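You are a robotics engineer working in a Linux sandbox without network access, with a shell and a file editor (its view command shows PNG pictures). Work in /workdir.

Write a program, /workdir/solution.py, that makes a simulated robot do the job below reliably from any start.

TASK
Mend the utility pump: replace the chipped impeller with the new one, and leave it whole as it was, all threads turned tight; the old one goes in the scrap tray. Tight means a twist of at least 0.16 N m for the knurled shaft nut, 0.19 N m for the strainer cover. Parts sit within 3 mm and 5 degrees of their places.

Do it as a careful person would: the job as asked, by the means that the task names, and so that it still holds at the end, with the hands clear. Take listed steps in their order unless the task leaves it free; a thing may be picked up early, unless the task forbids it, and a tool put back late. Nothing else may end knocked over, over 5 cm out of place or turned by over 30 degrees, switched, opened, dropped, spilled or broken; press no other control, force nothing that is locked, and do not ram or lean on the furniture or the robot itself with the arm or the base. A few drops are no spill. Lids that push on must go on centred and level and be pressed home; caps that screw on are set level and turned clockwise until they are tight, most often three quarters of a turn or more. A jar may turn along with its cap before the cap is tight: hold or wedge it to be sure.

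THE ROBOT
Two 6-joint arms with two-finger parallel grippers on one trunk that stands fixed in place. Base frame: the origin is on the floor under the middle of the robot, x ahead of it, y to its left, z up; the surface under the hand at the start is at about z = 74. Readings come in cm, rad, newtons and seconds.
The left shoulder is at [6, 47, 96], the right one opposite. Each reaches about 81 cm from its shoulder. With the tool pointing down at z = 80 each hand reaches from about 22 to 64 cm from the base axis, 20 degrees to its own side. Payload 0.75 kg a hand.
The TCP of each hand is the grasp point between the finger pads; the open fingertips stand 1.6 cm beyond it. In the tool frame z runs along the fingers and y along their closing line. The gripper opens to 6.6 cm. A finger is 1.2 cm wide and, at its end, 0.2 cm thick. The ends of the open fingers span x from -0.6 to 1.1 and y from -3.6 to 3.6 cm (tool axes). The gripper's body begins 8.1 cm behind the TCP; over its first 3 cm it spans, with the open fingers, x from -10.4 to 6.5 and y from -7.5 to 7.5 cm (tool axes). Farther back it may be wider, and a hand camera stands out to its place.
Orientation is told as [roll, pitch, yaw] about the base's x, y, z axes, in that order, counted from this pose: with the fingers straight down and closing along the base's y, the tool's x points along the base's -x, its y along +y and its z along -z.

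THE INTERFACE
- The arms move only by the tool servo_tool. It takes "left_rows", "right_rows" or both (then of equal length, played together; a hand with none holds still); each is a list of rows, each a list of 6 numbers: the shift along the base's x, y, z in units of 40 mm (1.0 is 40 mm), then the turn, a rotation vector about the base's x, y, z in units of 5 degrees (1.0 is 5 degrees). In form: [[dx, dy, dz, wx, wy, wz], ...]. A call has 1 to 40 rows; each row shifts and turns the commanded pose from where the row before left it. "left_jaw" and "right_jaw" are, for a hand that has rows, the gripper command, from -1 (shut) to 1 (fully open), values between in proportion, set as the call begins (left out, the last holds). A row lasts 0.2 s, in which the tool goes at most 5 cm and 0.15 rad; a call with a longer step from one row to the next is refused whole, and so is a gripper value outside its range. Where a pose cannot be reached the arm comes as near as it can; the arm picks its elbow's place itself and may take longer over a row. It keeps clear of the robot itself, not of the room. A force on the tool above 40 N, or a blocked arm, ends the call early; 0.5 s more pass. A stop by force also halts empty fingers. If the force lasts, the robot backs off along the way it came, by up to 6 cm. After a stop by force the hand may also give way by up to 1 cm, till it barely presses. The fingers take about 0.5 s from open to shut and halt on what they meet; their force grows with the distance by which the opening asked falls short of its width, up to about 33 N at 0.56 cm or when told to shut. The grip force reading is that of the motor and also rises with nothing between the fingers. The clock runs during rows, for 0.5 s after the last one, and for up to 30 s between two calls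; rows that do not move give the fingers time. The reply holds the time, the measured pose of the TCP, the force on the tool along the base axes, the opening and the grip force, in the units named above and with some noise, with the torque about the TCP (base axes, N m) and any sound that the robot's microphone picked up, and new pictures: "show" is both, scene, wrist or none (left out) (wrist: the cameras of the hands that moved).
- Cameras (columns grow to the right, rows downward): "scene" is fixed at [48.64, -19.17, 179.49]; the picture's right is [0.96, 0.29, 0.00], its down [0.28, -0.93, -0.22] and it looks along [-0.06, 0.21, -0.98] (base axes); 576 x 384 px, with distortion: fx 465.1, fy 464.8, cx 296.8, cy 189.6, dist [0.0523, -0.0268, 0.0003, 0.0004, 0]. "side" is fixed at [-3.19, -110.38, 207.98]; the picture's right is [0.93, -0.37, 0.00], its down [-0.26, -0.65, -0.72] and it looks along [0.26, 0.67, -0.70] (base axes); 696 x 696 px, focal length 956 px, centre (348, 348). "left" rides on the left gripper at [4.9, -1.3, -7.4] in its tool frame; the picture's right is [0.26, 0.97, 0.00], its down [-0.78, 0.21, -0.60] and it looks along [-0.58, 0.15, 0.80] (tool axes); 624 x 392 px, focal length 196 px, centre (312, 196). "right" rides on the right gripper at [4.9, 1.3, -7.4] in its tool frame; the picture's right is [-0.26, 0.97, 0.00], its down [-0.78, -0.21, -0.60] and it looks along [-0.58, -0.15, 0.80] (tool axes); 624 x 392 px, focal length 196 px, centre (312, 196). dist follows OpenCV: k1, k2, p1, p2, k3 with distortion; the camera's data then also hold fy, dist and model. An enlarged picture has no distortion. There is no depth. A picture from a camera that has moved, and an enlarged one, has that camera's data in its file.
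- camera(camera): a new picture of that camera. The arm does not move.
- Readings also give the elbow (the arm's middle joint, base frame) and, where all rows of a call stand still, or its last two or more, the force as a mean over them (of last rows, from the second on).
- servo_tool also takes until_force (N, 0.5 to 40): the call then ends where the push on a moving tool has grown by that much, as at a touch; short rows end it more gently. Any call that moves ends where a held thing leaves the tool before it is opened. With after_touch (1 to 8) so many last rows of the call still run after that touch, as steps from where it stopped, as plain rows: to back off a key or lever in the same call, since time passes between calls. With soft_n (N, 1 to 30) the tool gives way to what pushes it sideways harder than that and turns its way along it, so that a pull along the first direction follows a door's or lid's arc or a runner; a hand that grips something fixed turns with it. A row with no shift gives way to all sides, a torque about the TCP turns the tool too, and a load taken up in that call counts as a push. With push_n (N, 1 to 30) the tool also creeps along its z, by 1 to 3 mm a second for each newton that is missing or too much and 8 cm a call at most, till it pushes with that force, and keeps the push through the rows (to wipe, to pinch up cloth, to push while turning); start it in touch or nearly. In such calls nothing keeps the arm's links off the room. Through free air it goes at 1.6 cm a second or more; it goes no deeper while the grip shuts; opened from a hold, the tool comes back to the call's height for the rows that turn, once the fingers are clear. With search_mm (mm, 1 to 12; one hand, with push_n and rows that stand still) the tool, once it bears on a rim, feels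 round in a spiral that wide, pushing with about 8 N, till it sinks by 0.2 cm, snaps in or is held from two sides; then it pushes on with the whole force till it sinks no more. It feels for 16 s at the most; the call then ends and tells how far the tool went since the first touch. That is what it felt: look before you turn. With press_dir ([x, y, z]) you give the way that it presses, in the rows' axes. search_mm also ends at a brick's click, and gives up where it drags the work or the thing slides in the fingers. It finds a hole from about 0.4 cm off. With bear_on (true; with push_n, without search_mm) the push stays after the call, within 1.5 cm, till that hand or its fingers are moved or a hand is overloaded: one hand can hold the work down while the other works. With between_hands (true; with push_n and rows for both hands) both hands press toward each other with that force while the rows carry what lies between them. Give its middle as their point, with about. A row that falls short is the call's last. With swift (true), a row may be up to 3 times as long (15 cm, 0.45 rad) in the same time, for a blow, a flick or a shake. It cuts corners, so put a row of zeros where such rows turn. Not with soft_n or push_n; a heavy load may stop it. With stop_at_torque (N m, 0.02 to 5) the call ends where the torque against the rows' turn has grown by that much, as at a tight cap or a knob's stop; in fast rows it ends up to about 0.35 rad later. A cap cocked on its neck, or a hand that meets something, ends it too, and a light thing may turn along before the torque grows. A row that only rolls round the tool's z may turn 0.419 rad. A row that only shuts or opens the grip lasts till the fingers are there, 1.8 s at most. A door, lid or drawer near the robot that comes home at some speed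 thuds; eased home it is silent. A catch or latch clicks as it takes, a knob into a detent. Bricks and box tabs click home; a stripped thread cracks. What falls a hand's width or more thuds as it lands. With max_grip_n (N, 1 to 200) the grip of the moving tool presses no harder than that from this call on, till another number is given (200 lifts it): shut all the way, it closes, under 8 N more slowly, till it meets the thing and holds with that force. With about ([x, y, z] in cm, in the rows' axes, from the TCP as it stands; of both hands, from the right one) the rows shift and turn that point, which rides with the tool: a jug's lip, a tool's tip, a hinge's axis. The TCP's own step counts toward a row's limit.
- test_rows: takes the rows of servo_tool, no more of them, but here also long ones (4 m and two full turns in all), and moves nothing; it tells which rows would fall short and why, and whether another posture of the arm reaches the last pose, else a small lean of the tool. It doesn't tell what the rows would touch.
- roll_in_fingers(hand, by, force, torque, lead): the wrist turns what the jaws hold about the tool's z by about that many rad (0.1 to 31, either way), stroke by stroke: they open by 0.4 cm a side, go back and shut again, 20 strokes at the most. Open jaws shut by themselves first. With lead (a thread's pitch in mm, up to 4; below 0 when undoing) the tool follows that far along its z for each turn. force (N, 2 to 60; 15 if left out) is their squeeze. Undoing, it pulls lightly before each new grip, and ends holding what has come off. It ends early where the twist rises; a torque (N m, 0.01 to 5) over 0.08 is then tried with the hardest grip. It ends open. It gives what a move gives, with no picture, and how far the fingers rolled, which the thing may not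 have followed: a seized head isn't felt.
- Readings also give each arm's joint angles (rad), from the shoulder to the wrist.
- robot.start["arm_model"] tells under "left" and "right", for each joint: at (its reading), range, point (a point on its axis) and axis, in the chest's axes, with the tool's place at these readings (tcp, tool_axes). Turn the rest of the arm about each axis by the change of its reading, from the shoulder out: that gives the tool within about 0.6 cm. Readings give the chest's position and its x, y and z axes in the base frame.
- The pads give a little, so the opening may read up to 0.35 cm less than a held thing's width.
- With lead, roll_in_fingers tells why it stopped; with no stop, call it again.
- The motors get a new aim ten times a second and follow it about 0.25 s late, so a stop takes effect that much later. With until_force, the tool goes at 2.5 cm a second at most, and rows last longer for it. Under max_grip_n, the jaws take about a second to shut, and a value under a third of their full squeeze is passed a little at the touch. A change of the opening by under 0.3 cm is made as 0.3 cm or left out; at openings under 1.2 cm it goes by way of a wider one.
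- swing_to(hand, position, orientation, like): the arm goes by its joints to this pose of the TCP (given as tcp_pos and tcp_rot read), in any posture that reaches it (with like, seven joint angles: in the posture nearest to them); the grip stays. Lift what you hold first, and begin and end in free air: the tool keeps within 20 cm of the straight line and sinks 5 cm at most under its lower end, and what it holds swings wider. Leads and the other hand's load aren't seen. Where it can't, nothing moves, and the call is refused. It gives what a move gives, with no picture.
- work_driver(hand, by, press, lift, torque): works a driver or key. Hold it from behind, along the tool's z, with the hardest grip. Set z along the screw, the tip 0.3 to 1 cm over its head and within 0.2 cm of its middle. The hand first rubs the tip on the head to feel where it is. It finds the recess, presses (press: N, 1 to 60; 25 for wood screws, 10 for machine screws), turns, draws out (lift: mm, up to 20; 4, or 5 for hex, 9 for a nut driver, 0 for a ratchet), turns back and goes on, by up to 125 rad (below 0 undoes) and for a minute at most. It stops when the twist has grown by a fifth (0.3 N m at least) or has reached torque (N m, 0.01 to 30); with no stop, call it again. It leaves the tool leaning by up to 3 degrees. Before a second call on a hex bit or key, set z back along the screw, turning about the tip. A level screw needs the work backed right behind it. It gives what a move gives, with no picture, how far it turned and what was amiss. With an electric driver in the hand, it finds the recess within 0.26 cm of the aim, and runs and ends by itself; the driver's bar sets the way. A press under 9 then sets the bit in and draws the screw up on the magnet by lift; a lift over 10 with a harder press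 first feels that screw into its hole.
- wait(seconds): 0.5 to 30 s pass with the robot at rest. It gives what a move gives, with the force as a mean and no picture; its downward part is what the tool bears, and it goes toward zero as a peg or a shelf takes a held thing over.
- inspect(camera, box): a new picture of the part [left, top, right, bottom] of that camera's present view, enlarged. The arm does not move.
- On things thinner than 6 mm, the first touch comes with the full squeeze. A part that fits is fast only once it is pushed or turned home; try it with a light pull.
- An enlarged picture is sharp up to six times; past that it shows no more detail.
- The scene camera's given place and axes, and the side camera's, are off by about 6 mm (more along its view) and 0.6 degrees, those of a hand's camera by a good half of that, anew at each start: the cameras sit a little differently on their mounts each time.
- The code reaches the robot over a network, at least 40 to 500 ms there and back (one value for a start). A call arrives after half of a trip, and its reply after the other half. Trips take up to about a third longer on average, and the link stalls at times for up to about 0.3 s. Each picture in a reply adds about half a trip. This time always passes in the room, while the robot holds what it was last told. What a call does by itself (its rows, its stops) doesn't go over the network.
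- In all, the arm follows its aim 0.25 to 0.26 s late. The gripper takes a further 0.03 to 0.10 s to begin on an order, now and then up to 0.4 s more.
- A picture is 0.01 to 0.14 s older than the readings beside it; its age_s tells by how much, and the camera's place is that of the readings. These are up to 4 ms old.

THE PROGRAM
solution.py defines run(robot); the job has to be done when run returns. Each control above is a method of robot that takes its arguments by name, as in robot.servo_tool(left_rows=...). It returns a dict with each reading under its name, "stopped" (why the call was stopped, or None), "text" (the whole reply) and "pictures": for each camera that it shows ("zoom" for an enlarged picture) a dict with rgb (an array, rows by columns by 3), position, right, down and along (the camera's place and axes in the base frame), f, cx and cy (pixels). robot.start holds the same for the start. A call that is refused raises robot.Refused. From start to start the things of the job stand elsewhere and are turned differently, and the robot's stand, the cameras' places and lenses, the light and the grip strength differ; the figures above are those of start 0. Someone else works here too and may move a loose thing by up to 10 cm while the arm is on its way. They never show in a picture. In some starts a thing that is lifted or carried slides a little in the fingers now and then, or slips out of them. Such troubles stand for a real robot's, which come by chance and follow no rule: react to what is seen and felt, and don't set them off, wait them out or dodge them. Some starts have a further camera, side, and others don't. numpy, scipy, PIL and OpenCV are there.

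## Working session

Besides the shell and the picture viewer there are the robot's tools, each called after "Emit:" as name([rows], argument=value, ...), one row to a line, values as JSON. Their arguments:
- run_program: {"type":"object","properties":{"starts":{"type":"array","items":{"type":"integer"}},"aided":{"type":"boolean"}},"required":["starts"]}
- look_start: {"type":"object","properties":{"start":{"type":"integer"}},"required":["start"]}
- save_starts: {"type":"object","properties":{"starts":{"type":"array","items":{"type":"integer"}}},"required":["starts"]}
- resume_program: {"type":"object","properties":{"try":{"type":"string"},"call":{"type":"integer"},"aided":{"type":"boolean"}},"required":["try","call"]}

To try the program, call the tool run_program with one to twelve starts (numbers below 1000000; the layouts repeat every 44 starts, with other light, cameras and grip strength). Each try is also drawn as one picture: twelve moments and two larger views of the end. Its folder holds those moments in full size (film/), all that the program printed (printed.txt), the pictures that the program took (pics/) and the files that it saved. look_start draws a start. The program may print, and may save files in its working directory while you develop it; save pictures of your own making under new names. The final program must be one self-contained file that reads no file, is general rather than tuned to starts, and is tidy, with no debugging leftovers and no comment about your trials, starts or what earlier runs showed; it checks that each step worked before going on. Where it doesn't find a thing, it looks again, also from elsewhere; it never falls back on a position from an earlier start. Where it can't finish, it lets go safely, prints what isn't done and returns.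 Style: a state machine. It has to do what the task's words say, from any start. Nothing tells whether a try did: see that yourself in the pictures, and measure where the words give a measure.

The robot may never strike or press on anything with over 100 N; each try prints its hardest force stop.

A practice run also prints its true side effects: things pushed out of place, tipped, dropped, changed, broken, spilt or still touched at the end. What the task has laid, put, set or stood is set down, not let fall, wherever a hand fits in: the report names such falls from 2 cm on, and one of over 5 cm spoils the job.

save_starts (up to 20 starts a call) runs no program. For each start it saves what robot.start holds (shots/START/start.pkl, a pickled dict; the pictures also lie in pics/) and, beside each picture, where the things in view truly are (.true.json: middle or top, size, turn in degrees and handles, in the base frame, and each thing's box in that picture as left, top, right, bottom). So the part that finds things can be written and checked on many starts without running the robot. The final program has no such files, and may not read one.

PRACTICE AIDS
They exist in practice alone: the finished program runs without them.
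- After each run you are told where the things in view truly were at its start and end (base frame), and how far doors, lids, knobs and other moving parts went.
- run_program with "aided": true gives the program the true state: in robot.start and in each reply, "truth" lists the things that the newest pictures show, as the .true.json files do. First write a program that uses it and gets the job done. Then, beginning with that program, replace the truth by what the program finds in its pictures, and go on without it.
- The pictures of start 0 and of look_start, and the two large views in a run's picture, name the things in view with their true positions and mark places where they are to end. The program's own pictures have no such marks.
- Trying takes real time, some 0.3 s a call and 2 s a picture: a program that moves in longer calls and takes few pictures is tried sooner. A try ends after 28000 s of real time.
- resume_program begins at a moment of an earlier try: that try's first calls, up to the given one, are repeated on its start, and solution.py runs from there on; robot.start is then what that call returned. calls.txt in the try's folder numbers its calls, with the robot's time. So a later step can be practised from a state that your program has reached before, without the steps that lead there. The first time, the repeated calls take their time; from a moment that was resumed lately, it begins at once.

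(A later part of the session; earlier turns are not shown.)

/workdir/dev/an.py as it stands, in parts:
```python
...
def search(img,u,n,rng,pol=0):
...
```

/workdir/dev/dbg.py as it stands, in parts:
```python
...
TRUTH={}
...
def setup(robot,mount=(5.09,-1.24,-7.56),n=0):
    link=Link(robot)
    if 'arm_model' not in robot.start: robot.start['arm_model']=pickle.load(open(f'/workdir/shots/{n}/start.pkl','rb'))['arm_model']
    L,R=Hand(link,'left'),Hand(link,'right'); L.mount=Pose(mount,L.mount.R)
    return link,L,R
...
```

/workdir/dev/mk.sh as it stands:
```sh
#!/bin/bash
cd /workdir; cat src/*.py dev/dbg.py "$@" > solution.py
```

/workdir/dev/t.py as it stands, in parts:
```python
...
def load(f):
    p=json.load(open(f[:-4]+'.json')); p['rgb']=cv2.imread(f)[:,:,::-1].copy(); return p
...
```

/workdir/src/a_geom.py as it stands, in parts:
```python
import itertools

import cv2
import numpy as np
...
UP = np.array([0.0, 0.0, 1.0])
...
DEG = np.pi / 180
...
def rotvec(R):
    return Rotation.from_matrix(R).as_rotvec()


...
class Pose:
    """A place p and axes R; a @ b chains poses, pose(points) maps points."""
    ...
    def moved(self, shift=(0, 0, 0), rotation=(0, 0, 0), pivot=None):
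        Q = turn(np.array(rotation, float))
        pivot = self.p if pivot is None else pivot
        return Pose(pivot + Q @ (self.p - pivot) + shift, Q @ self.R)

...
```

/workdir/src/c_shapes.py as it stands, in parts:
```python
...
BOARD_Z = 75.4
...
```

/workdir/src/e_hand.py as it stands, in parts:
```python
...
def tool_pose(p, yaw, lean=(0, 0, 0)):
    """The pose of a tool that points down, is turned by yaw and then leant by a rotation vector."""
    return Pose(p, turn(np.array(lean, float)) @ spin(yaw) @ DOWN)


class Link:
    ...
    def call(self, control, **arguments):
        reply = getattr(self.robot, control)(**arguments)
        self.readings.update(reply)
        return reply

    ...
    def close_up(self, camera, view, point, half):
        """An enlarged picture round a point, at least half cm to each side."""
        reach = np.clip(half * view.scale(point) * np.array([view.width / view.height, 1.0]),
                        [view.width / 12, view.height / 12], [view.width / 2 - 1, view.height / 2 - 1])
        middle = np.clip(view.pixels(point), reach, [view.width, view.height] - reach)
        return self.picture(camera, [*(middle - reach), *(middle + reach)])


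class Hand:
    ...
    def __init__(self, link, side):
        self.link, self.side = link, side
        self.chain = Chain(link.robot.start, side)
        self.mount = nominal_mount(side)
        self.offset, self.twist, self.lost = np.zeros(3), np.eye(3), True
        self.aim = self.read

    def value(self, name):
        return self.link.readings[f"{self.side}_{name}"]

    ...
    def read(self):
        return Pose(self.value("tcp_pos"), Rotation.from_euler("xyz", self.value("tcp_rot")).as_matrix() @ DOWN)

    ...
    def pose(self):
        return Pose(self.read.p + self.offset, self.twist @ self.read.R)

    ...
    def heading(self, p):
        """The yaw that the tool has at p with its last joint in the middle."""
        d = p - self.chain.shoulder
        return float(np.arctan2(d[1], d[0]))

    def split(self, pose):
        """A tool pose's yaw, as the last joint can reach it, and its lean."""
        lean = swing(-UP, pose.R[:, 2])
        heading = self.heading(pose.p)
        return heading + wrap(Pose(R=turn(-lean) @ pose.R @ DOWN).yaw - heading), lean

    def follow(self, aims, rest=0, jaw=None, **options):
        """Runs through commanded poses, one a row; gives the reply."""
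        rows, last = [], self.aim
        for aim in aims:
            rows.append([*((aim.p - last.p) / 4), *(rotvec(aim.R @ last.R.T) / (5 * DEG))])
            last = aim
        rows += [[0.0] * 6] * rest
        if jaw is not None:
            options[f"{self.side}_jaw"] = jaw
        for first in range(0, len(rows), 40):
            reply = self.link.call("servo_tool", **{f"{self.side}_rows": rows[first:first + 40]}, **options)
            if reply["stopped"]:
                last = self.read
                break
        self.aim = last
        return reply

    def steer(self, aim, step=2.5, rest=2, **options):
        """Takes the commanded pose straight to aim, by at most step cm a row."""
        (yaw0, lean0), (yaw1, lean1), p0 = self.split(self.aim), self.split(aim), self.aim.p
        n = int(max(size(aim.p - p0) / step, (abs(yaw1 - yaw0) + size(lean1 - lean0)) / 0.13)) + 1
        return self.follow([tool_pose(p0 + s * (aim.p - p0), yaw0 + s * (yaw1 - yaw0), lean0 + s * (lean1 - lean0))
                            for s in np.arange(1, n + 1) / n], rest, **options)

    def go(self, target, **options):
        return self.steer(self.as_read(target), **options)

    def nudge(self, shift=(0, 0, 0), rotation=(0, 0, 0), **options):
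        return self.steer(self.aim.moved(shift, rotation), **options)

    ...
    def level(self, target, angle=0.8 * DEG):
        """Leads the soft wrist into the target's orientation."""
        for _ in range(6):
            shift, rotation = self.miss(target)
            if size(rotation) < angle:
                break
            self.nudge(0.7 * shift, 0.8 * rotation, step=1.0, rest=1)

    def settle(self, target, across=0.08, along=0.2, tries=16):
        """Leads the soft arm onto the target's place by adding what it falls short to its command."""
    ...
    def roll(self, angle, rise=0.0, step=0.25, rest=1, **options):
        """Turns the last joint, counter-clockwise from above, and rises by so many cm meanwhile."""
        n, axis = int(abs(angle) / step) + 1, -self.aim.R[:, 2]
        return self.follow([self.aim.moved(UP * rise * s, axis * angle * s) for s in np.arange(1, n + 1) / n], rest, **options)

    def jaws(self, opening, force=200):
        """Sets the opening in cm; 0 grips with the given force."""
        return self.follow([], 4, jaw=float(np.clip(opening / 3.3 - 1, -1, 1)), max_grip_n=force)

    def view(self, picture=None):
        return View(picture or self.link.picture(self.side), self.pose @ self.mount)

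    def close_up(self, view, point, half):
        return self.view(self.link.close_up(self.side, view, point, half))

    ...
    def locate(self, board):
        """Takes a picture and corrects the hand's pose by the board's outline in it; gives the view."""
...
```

```bash
cd /workdir
python - <<'EOF'
import pickle,glob,collections
S=collections.Counter()
for f in glob.glob('/workdir/runs/*/log.pkl'):
    for e in pickle.load(open(f,'rb')):
        if e.get('stopped'): S[str(e['stopped'])[17:]]+=1
for k,v in S.items(): print(v,k)
L=pickle.load(open('/workdir/runs/015_start0/log.pkl','rb')); print(L[-1]['r']['text']); print(L[-1]['r'].keys())
EOF
```

```text
4 (left hand): the held thing left the tool; the commanded pose is now the measured one
7 (left hand): the force on the tool changed by as much as was asked; the commanded pose now lies on the row's line, as far along as the tool got
4  (left hand): the force on the tool changed by as much as was asked; the commanded pose now lies on the row's line, as far along as the tool got
t: 500.9
left_tcp_pos: [38.48, 9.15, 92.04]
left_tcp_rot: [0.016, -0.096, -0.533]
left_ft_force: [9.4, -8.0, 7.8]
left_mean force: [-1.57, 2.25, 10.72]
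left_moment: [-0.23, -0.01, 0.15]
left_gripper_width: 0.0
left_grip_force: 24.5
left_joint angles: [0.881, 0.483, 0.0, 1.351, -0.051, 1.222, 0.365]
left_elbow: [18.19, 32.2, 119.78]
right_tcp_pos: [24.78, -35.25, 105.65]
right_tcp_rot: [0.017, -0.002, 0.0]
right_ft_force: [-0.4, 0.4, -0.4]
right_mean force: [0.05, -0.02, 0.05]
right_moment: [0.01, 0.0, -0.03]
right_gripper_width: 6.59
right_grip_force: 0.2
right_joint angles: [0.546, -0.463, 0.0, 2.03, 0.016, 1.566, 0.545]
right_elbow: [-0.89, -51.2, 125.47]
left joints allow a turn about the tool's z of: [3.316, -2.618]
the left tool went since the first touch: [-0.14, 0.06, 0.01]
chest position: [0.01, 0.0, 96.01]
chest axes: [[1.0, 0.0, 0.0], [0.0, 1.0, 0.0001], [0.0, -0.0001, 1.0]]
dict_keys(['stopped', 'text', 't', 'left_tcp_pos', 'left_tcp_rot', 'left_ft_force', 'left_moment', 'left_gripper_width', 'left_grip_force', 'left_joint angles', 'left_elbow', 'right_tcp_pos', 'right_tcp_rot', 'right_ft_force', 'right_moment', 'right_gripper_width', 'right_grip_force', 'right_joint angles', 'right_elbow', 'chest position', 'chest axes', '4.31 times; it has an f, cx and cy of its own', 'truth', 'left_mean force', 'right_mean force', "left joints allow a turn about the tool's z of", 'taken', '3.12 times; it has an f, cx and cy of its own', '2.47 times; it has an f, cx and cy of its own', 'stopped in row 3 (left hand)', 'stopped in row 6 (left hand)', 'the left tool went since the first touch'])
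```

```bash
cd /workdir; python - <<'EOF'
s=open('/workdir/src/e_hand.py').read()
a=s.index('    def follow('); b=s.index('    def steer(')
s=s[:a]+'''    def follow(self, aims, rest=0, jaw=None, **options):
        """Runs through commanded poses, one a row; gives why the robot stopped early, if it did."""
        path = [self.aim, *aims]
        path += path[-1:] * rest
        rows = [[*((b.p - a.p) / 4), *(rotvec(b.R @ a.R.T) / (5 * DEG))] for a, b in zip(path, path[1:])]
        if jaw is not None:
            options[f"{self.side}_jaw"] = jaw
        self.aim, self.adrift = path[-1], self.adrift or "push_n" in options
        for first in range(0, len(rows), 40):
            stopped = self.link.call("servo_tool", **{f"{self.side}_rows": rows[first:first + 40]}, **options)["stopped"]
            if stopped:
                row = re.search(r"row (\\d+)", stopped)
                k = first + int(row[1]) if row else len(rows)
                self.aim = self.read if "measured" in stopped else self.reached(path[k - 1], path[k])
                return stopped
        return None

    def reached(self, a, b):
        """The pose on a row's line that lies nearest to the measured one."""
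        row = np.r_[b.p - a.p, 20 * rotvec(b.R @ a.R.T)]
        got = np.r_[self.read.p - a.p, 20 * rotvec(self.read.R @ a.R.T)]
        row *= got @ row / max(row @ row, 1e-9)
        return a.moved(row[:3], row[3:] / 20)

'''+s[b:]
s=s.replace('''    def go(self, target, **options):
''','''    def go(self, target, **options):
        if self.adrift:
            self.aim, self.adrift = Pose(self.read.p, self.aim.R), False
''')
s=s.replace("        self.aim = self.read\n\n    def value","        self.aim, self.adrift = self.read, False\n\n    def value")
open('/workdir/src/e_hand.py','w').write(s)
s=open('/workdir/src/a_geom.py').read()
s=s.replace('import itertools\n','import itertools\nimport re\n'); open('/workdir/src/a_geom.py','w').write(s)
EOF
cat >> dev/dbg.py <<'EOF'
def resync(h):
    r=h.link.call('swing_to',hand=h.side,position=list(h.value('tcp_pos')),orientation=list(h.value('tcp_rot')),like=list(h.value('joint angles')))
    return r
def rep(h,tag,*names):
    s=''
    for k,t in TRUTH.items():
        if any(n in k for n in names): s+=f" {k[:7]} {t.get('centre')} {t.get('foot_top_z')} y{t.get('yaw')} t{t.get('tilt')}"
    yaw,lean=h.split(h.pose); st=h.link.readings.get('stopped') or ''
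    print(h.link.n,f"t{h.link.readings['t']:.0f}",tag,h.pose.p,f'y{yaw/DEG:.1f}',(lean[:2]/DEG).round(1),'lag',h.aim.p-h.read.p,np.round(h.value('ft_force')),'Mz',h.value('moment')[2],'w',h.opening,'|',s,st[:70])
EOF
cat > dev/e13.py <<'EOF'
@dev
def run(robot):
    link,h,R=setup(robot)
    board=Pose([36.5,10,BOARD_Z]); ax=np.array([38.45,10.05,0]); at=lambda z,yaw,d=(0,0): tool_pose([ax[0]+d[0],ax[1]+d[1],z],yaw)
    h.nudge([0,0,3]); a=h.read; resync(h); h.aim=a; rep(h,'sync')
    h.locate(board); y0=-31*DEG
    spot=board([6,12,0]); h.go(tool_pose(spot+[0,0,21],y0)); h.locate(board); h.go(tool_pose(spot+[0,0,5],y0)); h.locate(board)
    h.nudge([0,0,-4.5],step=0.25,until_force=4); rep(h,'down','chipped'); h.jaws(6.6); rep(h,'open','chipped'); h.nudge([0,0,20])
    p=np.array([31,-2.5,0]); h.go(tool_pose(p+[0,4,95],y0)); h.go(tool_pose(p+[0,0,90],y0)); h.locate(board); h.go(tool_pose(p+[0,0,83],y0)); h.level(tool_pose(p+[0,0,82],y0)); v=h.locate(board); print(h.fit.errors,h.fit.shares); h.close_up(v,p+[0,0,77],3.5)
    h.settle(tool_pose(p+[0,0,80],y0)); h.settle(tool_pose(p+[0,0,78.0],y0),0.1,0.12); rep(h,'set','new'); h.jaws(0); rep(h,'grip','new'); v=h.view(); h.close_up(v,p+[0,0,77],3.2)
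    h.nudge([0,0,11],step=1); rep(h,'lift','new'); h.go(tool_pose(p+[0,4,96],y0)); h.go(at(97,y0)); v=h.locate(board); h.close_up(v,h.pose([0,0,1]),3.2); rep(h,'over','new','util')
    T=at(94,y0); h.go(T); h.level(T); h.locate(board); h.settle(at(92.8,y0)); rep(h,'hover','new')
    h.nudge([0,0,-3.6],step=0.2,until_force=6); rep(h,'down','new')
    for i in range(5):
        c=h.aim
        h.follow([c.moved(rotation=UP*4.5*DEG*np.sin(k*np.pi/4)) for k in range(17)],1,push_n=5); rep(h,'wiggle','new')
        if h.pose.p[2]<90.1: break
    print(link.readings['text'][-400:])
    if h.pose.p[2]>90.3:
        h.follow([],3,push_n=8,search_mm=3); rep(h,'search','new'); print(link.readings['text'][-400:])
    v=h.locate(board); h.close_up(v,h.pose([0,0,1]),3.2)
EOF
dev/mk.sh dev/e13.py; tail -1 runs/020_start0/calls.txt
```

```text
336 528.2 s servo_tool
```

Emit:
resume_program(try="020_start0", call=336, aided=true)

```text
start 0: the program ran to its end; ended at 605 s after 53 calls; force stops 0; side effects: pump impeller is still touched; picture: runs/021_start0/film.png
truly, at the start (base frame, cm): new impeller middle [31.0, -2.5, 76.9], turned -90.0 degrees; strainer cover middle [38.5, 10.0, 90.3], turned -90.0 degrees; scrap tray inside top [63.9, -21.5, 74.4], turned -91.0 degrees; utility pump middle [40.0, 10.0, 83.0], turned -90.0 degrees; pump repair board middle [36.5, 10.0, 75.5], turned -90.0 degrees; leaflet middle [65.4, 8.5, 87.3], turned -80.0 degrees
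truly, at the end (base frame, cm): new impeller middle [38.5, 10.0, 89.0], turned -89.0 degrees; knurled shaft nut middle [30.4, 18.7, 76.0], turned 141.0 degrees; strainer cover middle [34.6, 26.2, 78.5], turned -166.0 degrees; chipped impeller middle [42.6, 22.2, 76.1], turned -89.0 degrees; scrap tray inside top [63.9, -21.5, 74.4], turned -91.0 degrees; utility pump middle [40.0, 10.0, 83.0], turned -89.0 degrees; pump repair board middle [36.5, 10.0, 75.5], turned -90.0 degrees; leaflet middle [65.4, 8.5, 87.3], turned -80.0 degrees; scrap tray middle [63.9, -21.5, 75.3], turned -91.0 degrees
1 0. ] lag [ 0.07 -0.01 -0.01] [-1.  1. -1.] Mz 0.01 w 6.59 |  chipped [42.6, 22.2, 76.1] [75.4, 76.7] y-89.0 t0 
[0.09 0.15 0.08 0.01 0.01 0.  ] [np.float64(0.34), np.float64(0.0), np.float64(0.22), np.float64(0.56)]
24 t558 set [30.93 -2.49 78.05] y-30.8 [ 0.4 -0.1] lag [-0.3  -0.03 -0.07] [ 1. -2.  2.] Mz 0.02 w 6.59 |  new imp [31.0, -2.5, 76.9] [76.2, 77.5] y-90.0 t0 
25 t560 grip [30.92 -2.5  78.03] y-30.8 [ 0.4 -0.1] lag [-0.29 -0.02 -0.05] [ 4. -8.  4.] Mz 0.02 w 5.48 |  new imp [31.0, -2.5, 76.9] [76.2, 77.5] y-90.0 t0 
28 t564 lift [30.71 -2.28 87.22] y-30.6 [2.3 1. ] lag [-0.08 -0.24  1.76] [ 0. -2. -5.] Mz 0.09 w 5.48 |  new imp [30.7, -2.2, 86.1] [85.3, 86.8] y-91.0 t1 
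32 t567 over [38.35  9.45 95.97] y-31.6 [0.7 0.9] lag [-0.14  0.42  0.87] [ 10. -12.   0.] Mz 0.11 w 5.48 |  new imp [38.4, 9.6, 94.8] [94.1, 95.5] y-91.0 t1 utility [39.9, 10.1, 83.0] [75.4, 90.5] y-89.0 t0 
45 t580 hover [38.47  9.98 92.86] y-29.9 [-0.3 -0.3] lag [-0.42 -0.05  0.41] [ 5. -5.  1.] Mz -0.1 w 5.48 |  new imp [38.6, 10.0, 91.7] [90.9, 92.5] y-90.0 t1 
46 t584 down [38.46  9.99 91.24] y-30.0 [-0.6 -0.7] lag [-0.41 -0.06  0.  ] [-2.  4. -1.] Mz -0.05 w 5.48 |  new imp [38.6, 10.0, 90.1] [89.3, 90.9] y-89.0 t2 stopped in row 14 (left hand): the force on the tool changed by as muc
47 t588 wiggle [38.51  9.86 91.19] y-30.4 [-1.1 -0.8] lag [-0.46  0.07  0.05] [-5.  6.  2.] Mz -0.05 w 5.48 |  new imp [38.7, 9.9, 90.1] [89.3, 90.8] y-90.0 t2 
48 t592 wiggle [38.5   9.85 91.14] y-30.4 [-1.1 -0.8] lag [-0.45  0.08  0.1 ] [-6.  7.  2.] Mz -0.09 w 5.48 |  new imp [38.6, 9.9, 90.0] [89.1, 91.0] y-90.0 t5 
49 t596 wiggle [38.42  9.93 90.7 ] y-30.2 [-0.9 -0.5] lag [-0.37 -0.    0.54] [-1.  1.  6.] Mz -0.09 w 5.48 |  new imp [38.5, 10.0, 89.6] [88.6, 90.6] y-90.0 t5 
50 t600 wiggle [38.43  9.94 90.35] y-30.3 [-0.8 -0.6] lag [-0.38 -0.01  0.89] [-6.  8.  3.] Mz -0.11 w 5.48 |  new imp [38.5, 10.0, 89.3] [88.4, 90.1] y-89.0 t2 
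51 t605 wiggle [38.44  9.9  90.1 ] y-30.5 [-0.9 -0.6] lag [-0.39  0.03  1.14] [-2.  3.  6.] Mz -0.15 w 5.48 |  new imp [38.5, 10.0, 89.0] [88.3, 89.8] y-89.0 t1 
 -0.002, 0.0]
right_ft_force: [0.5, 0.8, -0.5]
right_moment: [0.0, 0.01, 0.03]
right_gripper_width: 6.59
right_grip_force: 0.0
right_joint angles: [0.546, -0.463, 0.0, 2.03, 0.016, 1.566, 0.545]
right_elbow: [-0.89, -51.2, 125.47]
left joints allow a turn about the tool's z of: [3.316, -2.618]
chest position: [0.0, 0.01, 96.01]
chest axes: [[1.0, 0.0, 0.0001], [0.0, 1.0, 0.0], [-0.0001, 0.0, 1.0]]
```

```bash
cd /workdir; cut -c1-250 runs/021_start0/printed.txt | head -12
```

```text
2 t530 sync [38.43  9.38 96.31] y-32.9 [ 1.4 -1.6] lag [ 0.05 -0.08  0.43] [0. 0. 4.] Mz 0.01 w 5.48 |  
8 t537 down [42.43 22.1  80.07] y-30.4 [ 0.3 -0.1] lag [-0.  0.  0.] [ 2. -1.  1.] Mz -0.15 w 5.48 |  chipped [42.6, 22.2, 78.9] [78.2, 79.6] y-89.0 t1 stopped in row 3 (left hand): the force on the tool changed by as much
9 t538 open [42.36 22.11 80.08] y-30.3 [0.1 0. ] lag [ 0.07 -0.01 -0.01] [-1.  1. -1.] Mz 0.01 w 6.59 |  chipped [42.6, 22.2, 76.1] [75.4, 76.7] y-89.0 t0 
[0.09 0.15 0.08 0.01 0.01 0.  ] [np.float64(0.34), np.float64(0.0), np.float64(0.22), np.float64(0.56)]
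24 t558 set [30.93 -2.49 78.05] y-30.8 [ 0.4 -0.1] lag [-0.3  -0.03 -0.07] [ 1. -2.  2.] Mz 0.02 w 6.59 |  new imp [31.0, -2.5, 76.9] [76.2, 77.5] y-90.0 t0 
25 t560 grip [30.92 -2.5  78.03] y-30.8 [ 0.4 -0.1] lag [-0.29 -0.02 -0.05] [ 4. -8.  4.] Mz 0.02 w 5.48 |  new imp [31.0, -2.5, 76.9] [76.2, 77.5] y-90.0 t0 
28 t564 lift [30.71 -2.28 87.22] y-30.6 [2.3 1. ] lag [-0.08 -0.24  1.76] [ 0. -2. -5.] Mz 0.09 w 5.48 |  new imp [30.7, -2.2, 86.1] [85.3, 86.8] y-91.0 t1 
32 t567 over [38.35  9.45 95.97] y-31.6 [0.7 0.9] lag [-0.14  0.42  0.87] [ 10. -12.   0.] Mz 0.11 w 5.48 |  new imp [38.4, 9.6, 94.8] [94.1, 95.5] y-91.0 t1 utility [39.9, 10.1, 83.0] [75.4, 90.5] y-89.0 t0 
45 t580 hover [38.47  9.98 92.86] y-29.9 [-0.3 -0.3] lag [-0.42 -0.05  0.41] [ 5. -5.  1.] Mz -0.1 w 5.48 |  new imp [38.6, 10.0, 91.7] [90.9, 92.5] y-90.0 t1 
46 t584 down [38.46  9.99 91.24] y-30.0 [-0.6 -0.7] lag [-0.41 -0.06  0.  ] [-2.  4. -1.] Mz -0.05 w 5.48 |  new imp [38.6, 10.0, 90.1] [89.3, 90.9] y-89.0 t2 stopped in row 14 (left hand): the force on the tool changed by as muc
47 t588 wiggle [38.51  9.86 91.19] y-30.4 [-1.1 -0.8] lag [-0.46  0.07  0.05] [-5.  6.  2.] Mz -0.05 w 5.48 |  new imp [38.7, 9.9, 90.1] [89.3, 90.8] y-90.0 t2 
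48 t592 wiggle [38.5   9.85 91.14] y-30.4 [-1.1 -0.8] lag [-0.45  0.08  0.1 ] [-6.  7.  2.] Mz -0.09 w 5.48 |  new imp [38.6, 9.9, 90.0] [89.1, 91.0] y-90.0 t5 
```

```bash
cd /workdir
cat > dev/e14.py <<'EOF'
@dev
def run(robot):
    link,h,R=setup(robot)
    board=Pose([36.5,10,BOARD_Z]); ax=np.array([38.47,10.0,0]); at=lambda z,yaw,d=(0,0): tool_pose([ax[0]+d[0],ax[1]+d[1],z],yaw)
    h.offset=np.array([38.44,9.9,90.1])-h.read.p
    c=h.aim; h.follow([c.moved(rotation=UP*4*DEG*np.sin(k*np.pi/4)) for k in range(17)],1,push_n=14); rep(h,'press','new')
    h.jaws(6.6); rep(h,'open','new'); h.nudge([0,0,7]); a=h.read; resync(h); h.aim=a; h.adrift=False; rep(h,'sync','new'); h.locate(board)
    p=np.array([30.4,18.7,0]); h.go(tool_pose(p+[0,0,96],0),jaw=0.2); h.go(tool_pose(p+[0,0,88],0)); h.level(tool_pose(p+[0,0,87],0)); h.locate(board)
    h.go(tool_pose(p+[0,0,80],0)); h.settle(tool_pose(p+[0,0,77.25],0),0.1,0.12); rep(h,'set','nut'); h.jaws(0); rep(h,'grip','nut'); v=h.view(); h.close_up(v,p+[0,0,76],2)
    y0=h.heading(ax)+2.75
    h.nudge([0,0,19]); h.go(at(97,0)); h.locate(board); h.go(at(95,y0)); h.level(at(94.5,y0)); h.locate(board); h.settle(at(92.9,y0)); rep(h,'hover','nut'); v=h.locate(board); h.close_up(v,np.r_[ax[:2],91],2)
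    h.follow([],5,push_n=3); rep(h,'down','nut')
    for k in range(9):
        for i in range(2):
            st=h.roll(-2.74,push_n=3,stop_at_torque=0.2); rep(h,'turn','nut')
            if st: break
        if st: break
        z=h.pose.p[2]; h.jaws(3.6); rep(h,'open','nut'); h.nudge([0,0,2]); h.roll(5.48,step=0.4); h.settle(at(z,y0),0.1,0.2); h.jaws(0); rep(h,'grip','nut')
    v=h.locate(board); h.close_up(v,np.r_[ax[:2],90],2.5)
EOF
dev/mk.sh dev/e14.py; tail -1 runs/021_start0/calls.txt
```

```text
389 604.9 s inspect
```

Emit:
resume_program(try="021_start0", call=389, aided=true)

```text
start 0: the program ran to its end; ended at 809 s after 113 calls; force stops 0; side effects: pump nut is still touched; picture: runs/022_start0/film.png
truly, at the start (base frame, cm): new impeller middle [31.0, -2.5, 76.9], turned -90.0 degrees; strainer cover middle [38.5, 10.0, 90.3], turned -90.0 degrees; scrap tray inside top [63.9, -21.5, 74.4], turned -91.0 degrees; utility pump middle [40.0, 10.0, 83.0], turned -90.0 degrees; pump repair board middle [36.5, 10.0, 75.5], turned -90.0 degrees; leaflet middle [65.4, 8.5, 87.3], turned -80.0 degrees
truly, at the end (base frame, cm): new impeller middle [38.5, 10.1, 88.9], turned -92.0 degrees; strainer cover middle [34.6, 26.2, 78.5], turned -166.0 degrees; chipped impeller middle [42.6, 22.2, 76.1], turned -89.0 degrees; scrap tray inside top [63.9, -21.5, 74.4], turned -91.0 degrees; utility pump middle [39.9, 10.1, 83.0], turned -90.0 degrees; pump repair board middle [36.5, 10.0, 75.5], turned -90.0 degrees; leaflet middle [65.4, 8.5, 87.3], turned -80.0 degrees; scrap tray middle [63.9, -21.5, 75.3], turned -91.0 degrees
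knurled [38.6, 10.0, 90.5] [89.9, 91.1] y119.0 t0 
83 t746 grip [38.61 10.05 91.84] y108.9 [0.7 0.6] lag [-0.57 -0.4   4.2 ] [10. -8. -0.] Mz -0.09 w 2.15 |  knurled [38.6, 10.0, 90.5] [89.9, 91.2] y119.0 t0 
84 t750 turn [38.51 10.19 91.77] y-47.5 [0.4 0.4] lag [-0.47 -0.54  4.27] [ 4. -3. 10.] Mz 0.15 w 2.11 |  knurled [38.6, 10.0, 90.5] [89.9, 91.1] y-43.0 t0 
85 t753 turn [38.71 10.1  91.71] y-204.3 [-0.2 -0.1] lag [-0.67 -0.45  4.33] [-4.  6.  6.] Mz 0.16 w 2.11 |  knurled [38.6, 10.0, 90.4] [89.8, 91.0] y160.0 t0 
86 t754 open [38.59  9.9  91.26] y-204.9 [-0.1  0.1] lag [-0.55 -0.25  4.78] [ 2. -0.  3.] Mz 0.04 w 3.59 |  knurled [38.6, 10.0, 90.4] [89.8, 91.0] y160.0 t0 
92 t764 grip [38.62 10.02 91.71] y108.6 [0.2 0.3] lag [-0.67 -0.31  5.25] [ 7. -7.  4.] Mz -0.03 w 2.18 |  knurled [38.6, 10.0, 90.4] [89.8, 91.0] y160.0 t0 
93 t768 turn [38.53 10.19 91.67] y-47.7 [0.1 0.2] lag [-0.58 -0.48  5.29] [-4.  6.  4.] Mz 0.14 w 2.18 |  knurled [38.6, 10.0, 90.4] [89.8, 91.0] y4.0 t0 
94 t772 turn [38.7  10.06 91.61] y-204.5 [-0.3 -0.2] lag [-0.75 -0.35  5.35] [-0.  3.  5.] Mz 0.09 w 2.18 |  knurled [38.6, 10.0, 90.3] [89.7, 90.9] y-153.0 t0 
95 t773 open [38.61 10.05 91.36] y-204.7 [-0.1  0.1] lag [-0.66 -0.34  5.6 ] [-1.  1.  3.] Mz 0.05 w 3.59 |  knurled [38.6, 10.0, 90.3] [89.7, 90.9] y-153.0 t0 
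101 t783 grip [38.6   9.96 91.76] y108.6 [ 0.2 -0. ] lag [-0.74 -0.19  6.06] [ 2. -1.  2.] Mz -0.09 w 2.11 |  knurled [38.5, 10.0, 90.3] [89.7, 90.9] y-151.0 t0 
102 t787 turn [38.48 10.24 91.69] y-47.6 [0.2 0.3] lag [-0.62 -0.47  6.13] [-0.  0.  9.] Mz 0.15 w 2.07 |  knurled [38.5, 10.0, 90.3] [89.7, 90.9] y57.0 t0 
103 t790 turn [38.74 10.01 91.63] y-204.7 [-0.4 -0.3] lag [-0.88 -0.24  6.19] [-4.  6.  4.] Mz 0.07 w 2.07 |  knurled [38.5, 9.9, 90.2] [89.6, 90.8] y-99.0 t0 
104 t792 open [38.55  9.94 91.35] y-204.9 [-0.3 -0.1] lag [-0.69 -0.17  6.47] [ 1. -1.  3.] Mz 0.03 w 3.59 |  knurled [38.5, 9.9, 90.2] [89.6, 90.8] y-99.0 t0 
109 t800 grip [38.56 10.03 91.81] y108.5 [0.3 0. ] lag [-0.69 -0.11  6.99] [ 3. -2. -1.] Mz -0.04 w 2.11 |  knurled [38.5, 10.0, 90.2] [89.6, 90.8] y-100.0 t0 
110 t805 turn [38.49 10.18 91.7 ] y-48.3 [-0.1  0.1] lag [-0.62 -0.26  7.1 ] [-3.  5.  7.] Mz 0.1 w 2.11 |  knurled [38.5, 10.0, 90.2] [89.6, 90.8] y100.0 t0 
111 t808 turn [39.87  9.9  91.85] y-185.8 [-1.7 -2.1] lag [0. 0. 0.] [-2.  3. -3.] Mz -0.09 w 0.0 |  knurled [38.4, 10.1, 90.1] [89.5, 90.7] y22.0 t0 stopped in row 11 (left hand): the held thing left the tool; the comma
```

```bash
cd /workdir; cut -c1-250 runs/022_start0/printed.txt | head -60
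```

```text
1 t609 press [38.51  9.82 89.92] y-33.2 [-1.  -4.5] lag [-0.07  0.08  0.18] [-1.  1. 16.] Mz -0.21 w 5.48 |  new imp [38.5, 10.0, 88.9] [88.2, 89.6] y-91.0 t0 
2 t611 open [38.38  9.5  89.95] y-33.0 [-1.5 -4.5] lag [0.06 0.4  0.15] [-6.  5. 14.] Mz 0.07 w 6.55 |  new imp [38.5, 10.0, 88.9] [88.2, 89.6] y-91.0 t0 
4 t613 sync [38.27  9.81 93.87] y-32.7 [ 1.1 -2.5] lag [ 0.01 -0.07  0.43] [0. 0. 2.] Mz 0.02 w 6.59 |  new imp [38.5, 10.0, 88.9] [88.2, 89.6] y-91.0 t0 
16 t627 set [30.44 18.63 77.24] y0.0 [0.8 0.5] lag [ 0.59 -0.24  0.51] [-5.  4.  3.] Mz 0.12 w 3.96 |  knurled [30.4, 18.7, 76.0] [75.4, 76.6] y141.0 t0 
17 t629 grip [30.54 18.71 77.23] y-0.1 [0.6 0.8] lag [ 0.49 -0.32  0.52] [-5.  5.  3.] Mz 0.04 w 2.11 |  knurled [30.4, 18.7, 76.1] [75.5, 76.7] y143.0 t1 
28 t643 hover [38.49 10.01 92.88] y109.2 [-0.2  0. ] lag [ 0.1  -0.06  0.6 ] [ 2. -2.  2.] Mz 0.05 w 2.11 |  knurled [38.6, 9.8, 91.6] [91.0, 92.3] y-108.0 t1 
31 t645 down [38.6  10.02 92.36] y109.2 [-0.5 -0.1] lag [ 0.03 -0.02  1.12] [1. 0. 9.] Mz 0.0 w 2.11 |  knurled [38.6, 9.8, 91.1] [90.5, 91.8] y-108.0 t1 
32 t648 turn [38.14  9.87 92.37] y-47.8 [-0.4  0.4] lag [0.49 0.13 1.11] [-6.  6.  3.] Mz 0.13 w 2.11 |  knurled [38.0, 9.8, 91.2] [90.5, 91.8] y95.0 t1 
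33 t650 turn [38.36  9.85 92.38] y-204.8 [-0.5 -0.1] lag [0.27 0.15 1.1 ] [-7.  6.  2.] Mz 0.12 w 2.11 |  knurled [38.4, 9.6, 91.1] [90.5, 91.8] y-62.0 t1 
34 t652 open [38.43  9.92 92.2 ] y-204.9 [-0.2 -0.1] lag [0.2  0.08 1.28] [-0.  1.  3.] Mz 0.07 w 3.59 |  knurled [38.4, 9.5, 91.0] [89.9, 92.1] y-60.0 t19 
41 t663 grip [38.57 10.01 92.28] y109.0 [-0.1  0.2] lag [-0.17 -0.1   1.46] [ 3. -2.  3.] Mz -0.04 w 2.18 |  knurled [38.6, 9.7, 91.0] [90.0, 92.0] y-59.0 t17 
42 t669 turn [38.03 10.07 92.36] y-47.6 [0.3 0.7] lag [ 0.37 -0.16  1.38] [-6.  6.  5.] Mz 0.15 w 2.18 |  knurled [37.8, 10.1, 91.1] [90.1, 92.1] y144.0 t17 
43 t672 turn [38.32 10.32 92.1 ] y-204.4 [0.4 0.4] lag [ 0.08 -0.41  1.64] [-6. 10.  2.] Mz 0.09 w 2.11 |  knurled [38.5, 10.1, 90.9] [90.3, 91.5] y-25.0 t0 
44 t673 open [38.43 10.22 92.05] y-204.6 [0.3 0.1] lag [-0.03 -0.31  1.69] [-4.  6.  1.] Mz 0.07 w 3.59 |  knurled [38.5, 10.1, 90.9] [90.3, 91.5] y-25.0 t0 
51 t684 grip [38.57 10.12 92.13] y109.1 [-0.1 -0.1] lag [-0.29 -0.18  1.55] [ 5. -4.  4.] Mz -0.02 w 2.15 |  knurled [38.5, 10.1, 90.9] [90.3, 91.5] y-25.0 t0 
52 t689 turn [38.48 10.29 92.06] y-47.4 [0.1 0.2] lag [-0.2  -0.35  1.62] [0. 0. 8.] Mz 0.17 w 2.15 |  knurled [38.5, 10.1, 90.8] [90.2, 91.4] y177.0 t0 
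53 t692 turn [38.71 10.14 91.99] y-204.3 [-0.4 -0.1] lag [-0.43 -0.2   1.69] [-0.  0.  8.] Mz 0.19 w 2.11 |  knurled [38.5, 10.1, 90.8] [90.2, 91.4] y18.0 t0 
54 t693 open [38.65 10.16 91.74] y-204.4 [-0.3  0.1] lag [-0.37 -0.22  1.94] [0. 0. 3.] Mz 0.07 w 3.63 |  knurled [38.5, 10.1, 90.8] [90.2, 91.4] y18.0 t0 
60 t703 grip [38.61  9.99 92.06] y109.0 [-0.2 -0.1] lag [-0.56 -0.24  2.12] [1. 0. 3.] Mz -0.07 w 2.18 |  knurled [38.5, 10.1, 90.8] [90.2, 91.4] y18.0 t0 
61 t708 turn [38.42 10.33 91.99] y-47.4 [0.4 0.4] lag [-0.37 -0.58  2.19] [-1.  2.  8.] Mz 0.16 w 2.15 |  knurled [38.5, 10.0, 90.7] [90.1, 91.3] y-139.0 t0 
62 t711 turn [38.76 10.1  91.94] y-204.2 [-0.3 -0.5] lag [-0.71 -0.35  2.24] [1. 1. 6.] Mz 0.12 w 2.15 |  knurled [38.5, 10.0, 90.7] [90.1, 91.3] y64.0 t0 
63 t713 open [38.57 10.   91.64] y-204.7 [-0.2 -0.1] lag [-0.52 -0.25  2.54] [-1.  4.  2.] Mz 0.04 w 3.55 |  knurled [38.5, 10.0, 90.7] [90.1, 91.3] y62.0 t0 
74 t728 grip [38.62  9.96 91.97] y108.7 [0.2 0.4] lag [ 0.04 -0.13  2.77] [-1.  0.  3.] Mz 0.08 w 2.15 |  knurled [38.5, 10.0, 90.7] [90.1, 91.3] y63.0 t0 
75 t731 turn [38.45 10.35 91.83] y-47.6 [0.8 1. ] lag [ 0.21 -0.52  2.91] [-5.  5.  8.] Mz 0.2 w 2.07 |  knurled [38.6, 10.0, 90.6] [90.0, 91.2] y-86.0 t0 
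76 t734 turn [38.85 10.05 91.78] y-204.6 [-0.2  0.2] lag [-0.19 -0.22  2.96] [-3.  4.  5.] Mz 0.18 w 2.07 |  knurled [38.6, 10.0, 90.5] [89.9, 91.2] y119.0 t0 
77 t736 open [38.86 10.1  91.45] y-204.7 [0.2 0.3] lag [-0.2  -0.27  3.29] [-4.  6.  0.] Mz 0.11 w 3.59 |  knurled [38.6, 10.0, 90.5] [89.9, 91.1] y119.0 t0 
83 t746 grip [38.61 10.05 91.84] y108.9 [0.7 0.6] lag [-0.57 -0.4   4.2 ] [10. -8. -0.] Mz -0.09 w 2.15 |  knurled [38.6, 10.0, 90.5] [89.9, 91.2] y119.0 t0 
84 t750 turn [38.51 10.19 91.77] y-47.5 [0.4 0.4] lag [-0.47 -0.54  4.27] [ 4. -3. 10.] Mz 0.15 w 2.11 |  knurled [38.6, 10.0, 90.5] [89.9, 91.1] y-43.0 t0 
85 t753 turn [38.71 10.1  91.71] y-204.3 [-0.2 -0.1] lag [-0.67 -0.45  4.33] [-4.  6.  6.] Mz 0.16 w 2.11 |  knurled [38.6, 10.0, 90.4] [89.8, 91.0] y160.0 t0 
86 t754 open [38.59  9.9  91.26] y-204.9 [-0.1  0.1] lag [-0.55 -0.25  4.78] [ 2. -0.  3.] Mz 0.04 w 3.59 |  knurled [38.6, 10.0, 90.4] [89.8, 91.0] y160.0 t0 
92 t764 grip [38.62 10.02 91.71] y108.6 [0.2 0.3] lag [-0.67 -0.31  5.25] [ 7. -7.  4.] Mz -0.03 w 2.18 |  knurled [38.6, 10.0, 90.4] [89.8, 91.0] y160.0 t0 
93 t768 turn [38.53 10.19 91.67] y-47.7 [0.1 0.2] lag [-0.58 -0.48  5.29] [-4.  6.  4.] Mz 0.14 w 2.18 |  knurled [38.6, 10.0, 90.4] [89.8, 91.0] y4.0 t0 
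94 t772 turn [38.7  10.06 91.61] y-204.5 [-0.3 -0.2] lag [-0.75 -0.35  5.35] [-0.  3.  5.] Mz 0.09 w 2.18 |  knurled [38.6, 10.0, 90.3] [89.7, 90.9] y-153.0 t0 
95 t773 open [38.61 10.05 91.36] y-204.7 [-0.1  0.1] lag [-0.66 -0.34  5.6 ] [-1.  1.  3.] Mz 0.05 w 3.59 |  knurled [38.6, 10.0, 90.3] [89.7, 90.9] y-153.0 t0 
101 t783 grip [38.6   9.96 91.76] y108.6 [ 0.2 -0. ] lag [-0.74 -0.19  6.06] [ 2. -1.  2.] Mz -0.09 w 2.11 |  knurled [38.5, 10.0, 90.3] [89.7, 90.9] y-151.0 t0 
102 t787 turn [38.48 10.24 91.69] y-47.6 [0.2 0.3] lag [-0.62 -0.47  6.13] [-0.  0.  9.] Mz 0.15 w 2.07 |  knurled [38.5, 10.0, 90.3] [89.7, 90.9] y57.0 t0 
103 t790 turn [38.74 10.01 91.63] y-204.7 [-0.4 -0.3] lag [-0.88 -0.24  6.19] [-4.  6.  4.] Mz 0.07 w 2.07 |  knurled [38.5, 9.9, 90.2] [89.6, 90.8] y-99.0 t0 
104 t792 open [38.55  9.94 91.35] y-204.9 [-0.3 -0.1] lag [-0.69 -0.17  6.47] [ 1. -1.  3.] Mz 0.03 w 3.59 |  knurled [38.5, 9.9, 90.2] [89.6, 90.8] y-99.0 t0 
109 t800 grip [38.56 10.03 91.81] y108.5 [0.3 0. ] lag [-0.69 -0.11  6.99] [ 3. -2. -1.] Mz -0.04 w 2.11 |  knurled [38.5, 10.0, 90.2] [89.6, 90.8] y-100.0 t0 
110 t805 turn [38.49 10.18 91.7 ] y-48.3 [-0.1  0.1] lag [-0.62 -0.26  7.1 ] [-3.  5.  7.] Mz 0.1 w 2.11 |  knurled [38.5, 10.0, 90.2] [89.6, 90.8] y100.0 t0 
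111 t808 turn [39.87  9.9  91.85] y-185.8 [-1.7 -2.1] lag [0. 0. 0.] [-2.  3. -3.] Mz -0.09 w 0.0 |  knurled [38.4, 10.1, 90.1] [89.5, 90.7] y22.0 t0 stopped in row 11 (left hand): the held thing left the tool; the comma
```

```bash
cd /workdir
cat > dev/e15.py <<'EOF'
@dev
def run(robot):
    link,h,R=setup(robot)
    h.offset=np.array([38.49,10.18,91.7])-h.read.p
    h.roll(-35*DEG); rep(h,'turn','nut')
    for i in range(26):
        st=h.roll(-2.5*DEG,rest=2); rep(h,'turn','nut')
        if st: break
EOF
dev/mk.sh dev/e15.py; tail -4 runs/022_start0/calls.txt
```

```text
499 804.9 s servo_tool
500 808.5 s servo_tool
501 808.6 s camera
502 808.7 s inspect
```

Emit:
resume_program(try="022_start0", call=499, aided=true)

```text
start 0: the program ran to its end; ended at 837 s after 27 calls; force stops 0; side effects: pump nut is still touched; picture: runs/023_start0/film.png
truly, at the start (base frame, cm): new impeller middle [31.0, -2.5, 76.9], turned -90.0 degrees; strainer cover middle [38.5, 10.0, 90.3], turned -90.0 degrees; scrap tray inside top [63.9, -21.5, 74.4], turned -91.0 degrees; utility pump middle [40.0, 10.0, 83.0], turned -90.0 degrees; pump repair board middle [36.5, 10.0, 75.5], turned -90.0 degrees; leaflet middle [65.4, 8.5, 87.3], turned -80.0 degrees
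truly, at the end (base frame, cm): new impeller middle [38.5, 9.9, 88.9], turned -93.0 degrees; knurled shaft nut middle [38.5, 9.9, 90.1], turned 23.0 degrees; strainer cover middle [34.6, 26.1, 78.5], turned -166.0 degrees; chipped impeller middle [42.6, 22.1, 76.1], turned -89.0 degrees; scrap tray inside top [63.9, -21.5, 74.4], turned -91.0 degrees; utility pump middle [40.0, 9.9, 83.0], turned -90.0 degrees; pump repair board middle [36.5, 10.0, 75.5], turned -90.0 degrees; leaflet middle [65.4, 8.5, 87.3], turned -80.0 degrees; scrap tray middle [63.9, -21.5, 75.3], turned -91.0 degrees
 91.64] y-112.6 [ 0.1 -2.5] lag [-0.15 -0.02  0.06] [-6.  9.  4.] Mz 0.11 w 2.11 |  knurled [38.5, 9.9, 90.1] [89.5, 90.7] y37.0 t0 
13 t820 turn [38.65 10.2  91.64] y-115.2 [ 0.2 -2.5] lag [-0.16 -0.02  0.06] [-7.  9.  2.] Mz 0.14 w 2.11 |  knurled [38.5, 9.9, 90.1] [89.5, 90.7] y35.0 t0 
14 t822 turn [38.65 10.2  91.63] y-117.7 [ 0.2 -2.5] lag [-0.16 -0.02  0.07] [-7.  7.  3.] Mz 0.2 w 2.11 |  knurled [38.5, 9.9, 90.1] [89.5, 90.7] y32.0 t0 
15 t823 turn [38.66 10.2  91.63] y-120.1 [ 0.2 -2.4] lag [-0.17 -0.02  0.07] [-6.  8.  4.] Mz 0.22 w 2.11 |  knurled [38.5, 9.9, 90.1] [89.5, 90.7] y30.0 t0 
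16 t824 turn [38.67 10.19 91.62] y-122.4 [ 0.3 -2.3] lag [-0.18 -0.01  0.08] [-8.  9.  4.] Mz 0.21 w 2.11 |  knurled [38.5, 9.9, 90.1] [89.5, 90.7] y28.0 t0 
17 t825 turn [38.68 10.18 91.62] y-125.1 [ 0.2 -2.1] lag [-0.19  0.    0.08] [-0.  0.  8.] Mz 0.3 w 2.11 |  knurled [38.5, 9.9, 90.1] [89.5, 90.7] y25.0 t0 
18 t826 turn [38.68 10.19 91.62] y-127.2 [ 0.2 -2.1] lag [-0.19 -0.01  0.08] [-0.  1.  6.] Mz 0.42 w 2.11 |  knurled [38.5, 9.9, 90.1] [89.5, 90.7] y24.0 t0 
19 t828 turn [38.69 10.21 91.63] y-129.5 [ 0.2 -2.3] lag [-0.2  -0.03  0.07] [-3.  4.  6.] Mz 0.4 w 2.11 |  knurled [38.5, 9.9, 90.1] [89.5, 90.7] y23.0 t0 
20 t829 turn [38.72 10.24 91.63] y-132.2 [ 0.2 -2.3] lag [-0.23 -0.06  0.07] [-4.  6.  5.] Mz 0.37 w 2.11 |  knurled [38.5, 9.9, 90.1] [89.5, 90.7] y23.0 t0 
21 t830 turn [38.75 10.26 91.62] y-134.6 [ 0.3 -2.1] lag [-0.26 -0.08  0.08] [-6.  9.  3.] Mz 0.33 w 2.15 |  knurled [38.5, 9.9, 90.1] [89.5, 90.7] y23.0 t0 
22 t831 turn [38.79 10.28 91.62] y-136.9 [ 0.3 -2.1] lag [-0.3  -0.1   0.08] [-6.  9.  4.] Mz 0.31 w 2.15 |  knurled [38.5, 9.9, 90.1] [89.5, 90.7] y23.0 t0 
23 t832 turn [38.86 10.29 91.62] y-140.3 [ 0.4 -2.2] lag [-0.37 -0.11  0.08] [-2.  5.  3.] Mz 0.11 w 2.15 |  knurled [38.5, 9.9, 90.1] [89.5, 90.7] y23.0 t0 
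24 t834 turn [38.91 10.3  91.62] y-142.6 [ 0.4 -2.2] lag [-0.42 -0.12  0.08] [-4.  6.  3.] Mz 0.13 w 2.11 |  knurled [38.5, 9.9, 90.1] [89.5, 90.7] y23.0 t0 
25 t835 turn [38.96 10.32 91.62] y-145.1 [ 0.4 -2.3] lag [-0.47 -0.14  0.08] [-4.  7.  3.] Mz 0.14 w 2.07 |  knurled [38.5, 9.9, 90.1] [89.5, 90.7] y23.0 t0 
26 t836 turn [39.   10.32 91.62] y-147.4 [ 0.5 -2.4] lag [-0.51 -0.14  0.08] [-3.  7.  3.] Mz 0.18 w 2.04 |  knurled [38.5, 9.9, 90.1] [89.5, 90.7] y23.0 t0 
27 t837 turn [39.03 10.35 91.62] y-150.0 [ 0.5 -2.6] lag [-0.54 -0.17  0.08] [-3.  7.  3.] Mz 0.23 w 2.04 |  knurled [38.5, 9.9, 90.1] [89.5, 90.7] y23.0 t0
```

```bash
cd /workdir; cut -c1-250 runs/023_start0/printed.txt | head -12
```

```text
1 t806 turn [38.56 10.2  91.66] y-85.5 [ 0.1 -3.2] lag [-0.07 -0.02  0.04] [-4.  5.  6.] Mz 0.11 w 2.11 |  knurled [38.5, 9.9, 90.2] [89.6, 90.8] y65.0 t0 
2 t807 turn [38.57 10.2  91.66] y-87.9 [ 0.1 -3.2] lag [-0.08 -0.02  0.04] [-1.  3.  8.] Mz 0.14 w 2.11 |  knurled [38.5, 9.9, 90.2] [89.6, 90.8] y63.0 t0 
3 t809 turn [38.57 10.2  91.66] y-90.6 [ 0.1 -3.2] lag [-0.08 -0.02  0.04] [-2.  4.  7.] Mz 0.13 w 2.11 |  knurled [38.5, 9.9, 90.2] [89.6, 90.8] y60.0 t0 
4 t810 turn [38.57 10.2  91.66] y-92.8 [ 0.1 -3.1] lag [-0.08 -0.02  0.04] [-6.  9.  5.] Mz 0.13 w 2.11 |  knurled [38.5, 9.9, 90.2] [89.6, 90.8] y58.0 t0 
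5 t811 turn [38.58 10.2  91.66] y-95.5 [ 0.1 -3.1] lag [-0.09 -0.02  0.04] [-6.  9.  4.] Mz 0.11 w 2.11 |  knurled [38.5, 9.9, 90.2] [89.6, 90.8] y55.0 t0 
6 t812 turn [38.58 10.2  91.66] y-97.8 [ 0.1 -3.1] lag [-0.09 -0.02  0.04] [-7.  9.  3.] Mz 0.1 w 2.11 |  knurled [38.5, 9.9, 90.2] [89.6, 90.8] y53.0 t0 
7 t813 turn [38.59 10.2  91.65] y-100.3 [ 0.1 -3.1] lag [-0.1  -0.02  0.05] [-6.  8.  3.] Mz 0.13 w 2.11 |  knurled [38.5, 9.9, 90.2] [89.6, 90.8] y50.0 t0 
8 t815 turn [38.59 10.2  91.65] y-102.8 [ 0.1 -3.1] lag [-0.1  -0.02  0.05] [-6.  7.  3.] Mz 0.14 w 2.11 |  knurled [38.5, 9.9, 90.1] [89.5, 90.8] y48.0 t0 
9 t816 turn [38.63 10.21 91.64] y-105.5 [ 0.2 -2.6] lag [-0.14 -0.03  0.06] [-2.  3.  7.] Mz 0.09 w 2.11 |  knurled [38.5, 9.9, 90.1] [89.5, 90.7] y45.0 t0 
10 t817 turn [38.64 10.21 91.64] y-108.2 [ 0.2 -2.6] lag [-0.15 -0.03  0.06] [-5.  5.  7.] Mz 0.12 w 2.11 |  knurled [38.5, 9.9, 90.1] [89.5, 90.7] y42.0 t0 
11 t818 turn [38.65 10.2  91.64] y-110.4 [ 0.1 -2.6] lag [-0.16 -0.02  0.06] [ 1. -0. 10.] Mz 0.12 w 2.11 |  knurled [38.5, 9.9, 90.1] [89.5, 90.7] y40.0 t0 
12 t819 turn [38.64 10.2  91.64] y-112.6 [ 0.1 -2.5] lag [-0.15 -0.02  0.06] [-6.  9.  4.] Mz 0.11 w 2.11 |  knurled [38.5, 9.9, 90.1] [89.5, 90.7] y37.0 t0 
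```

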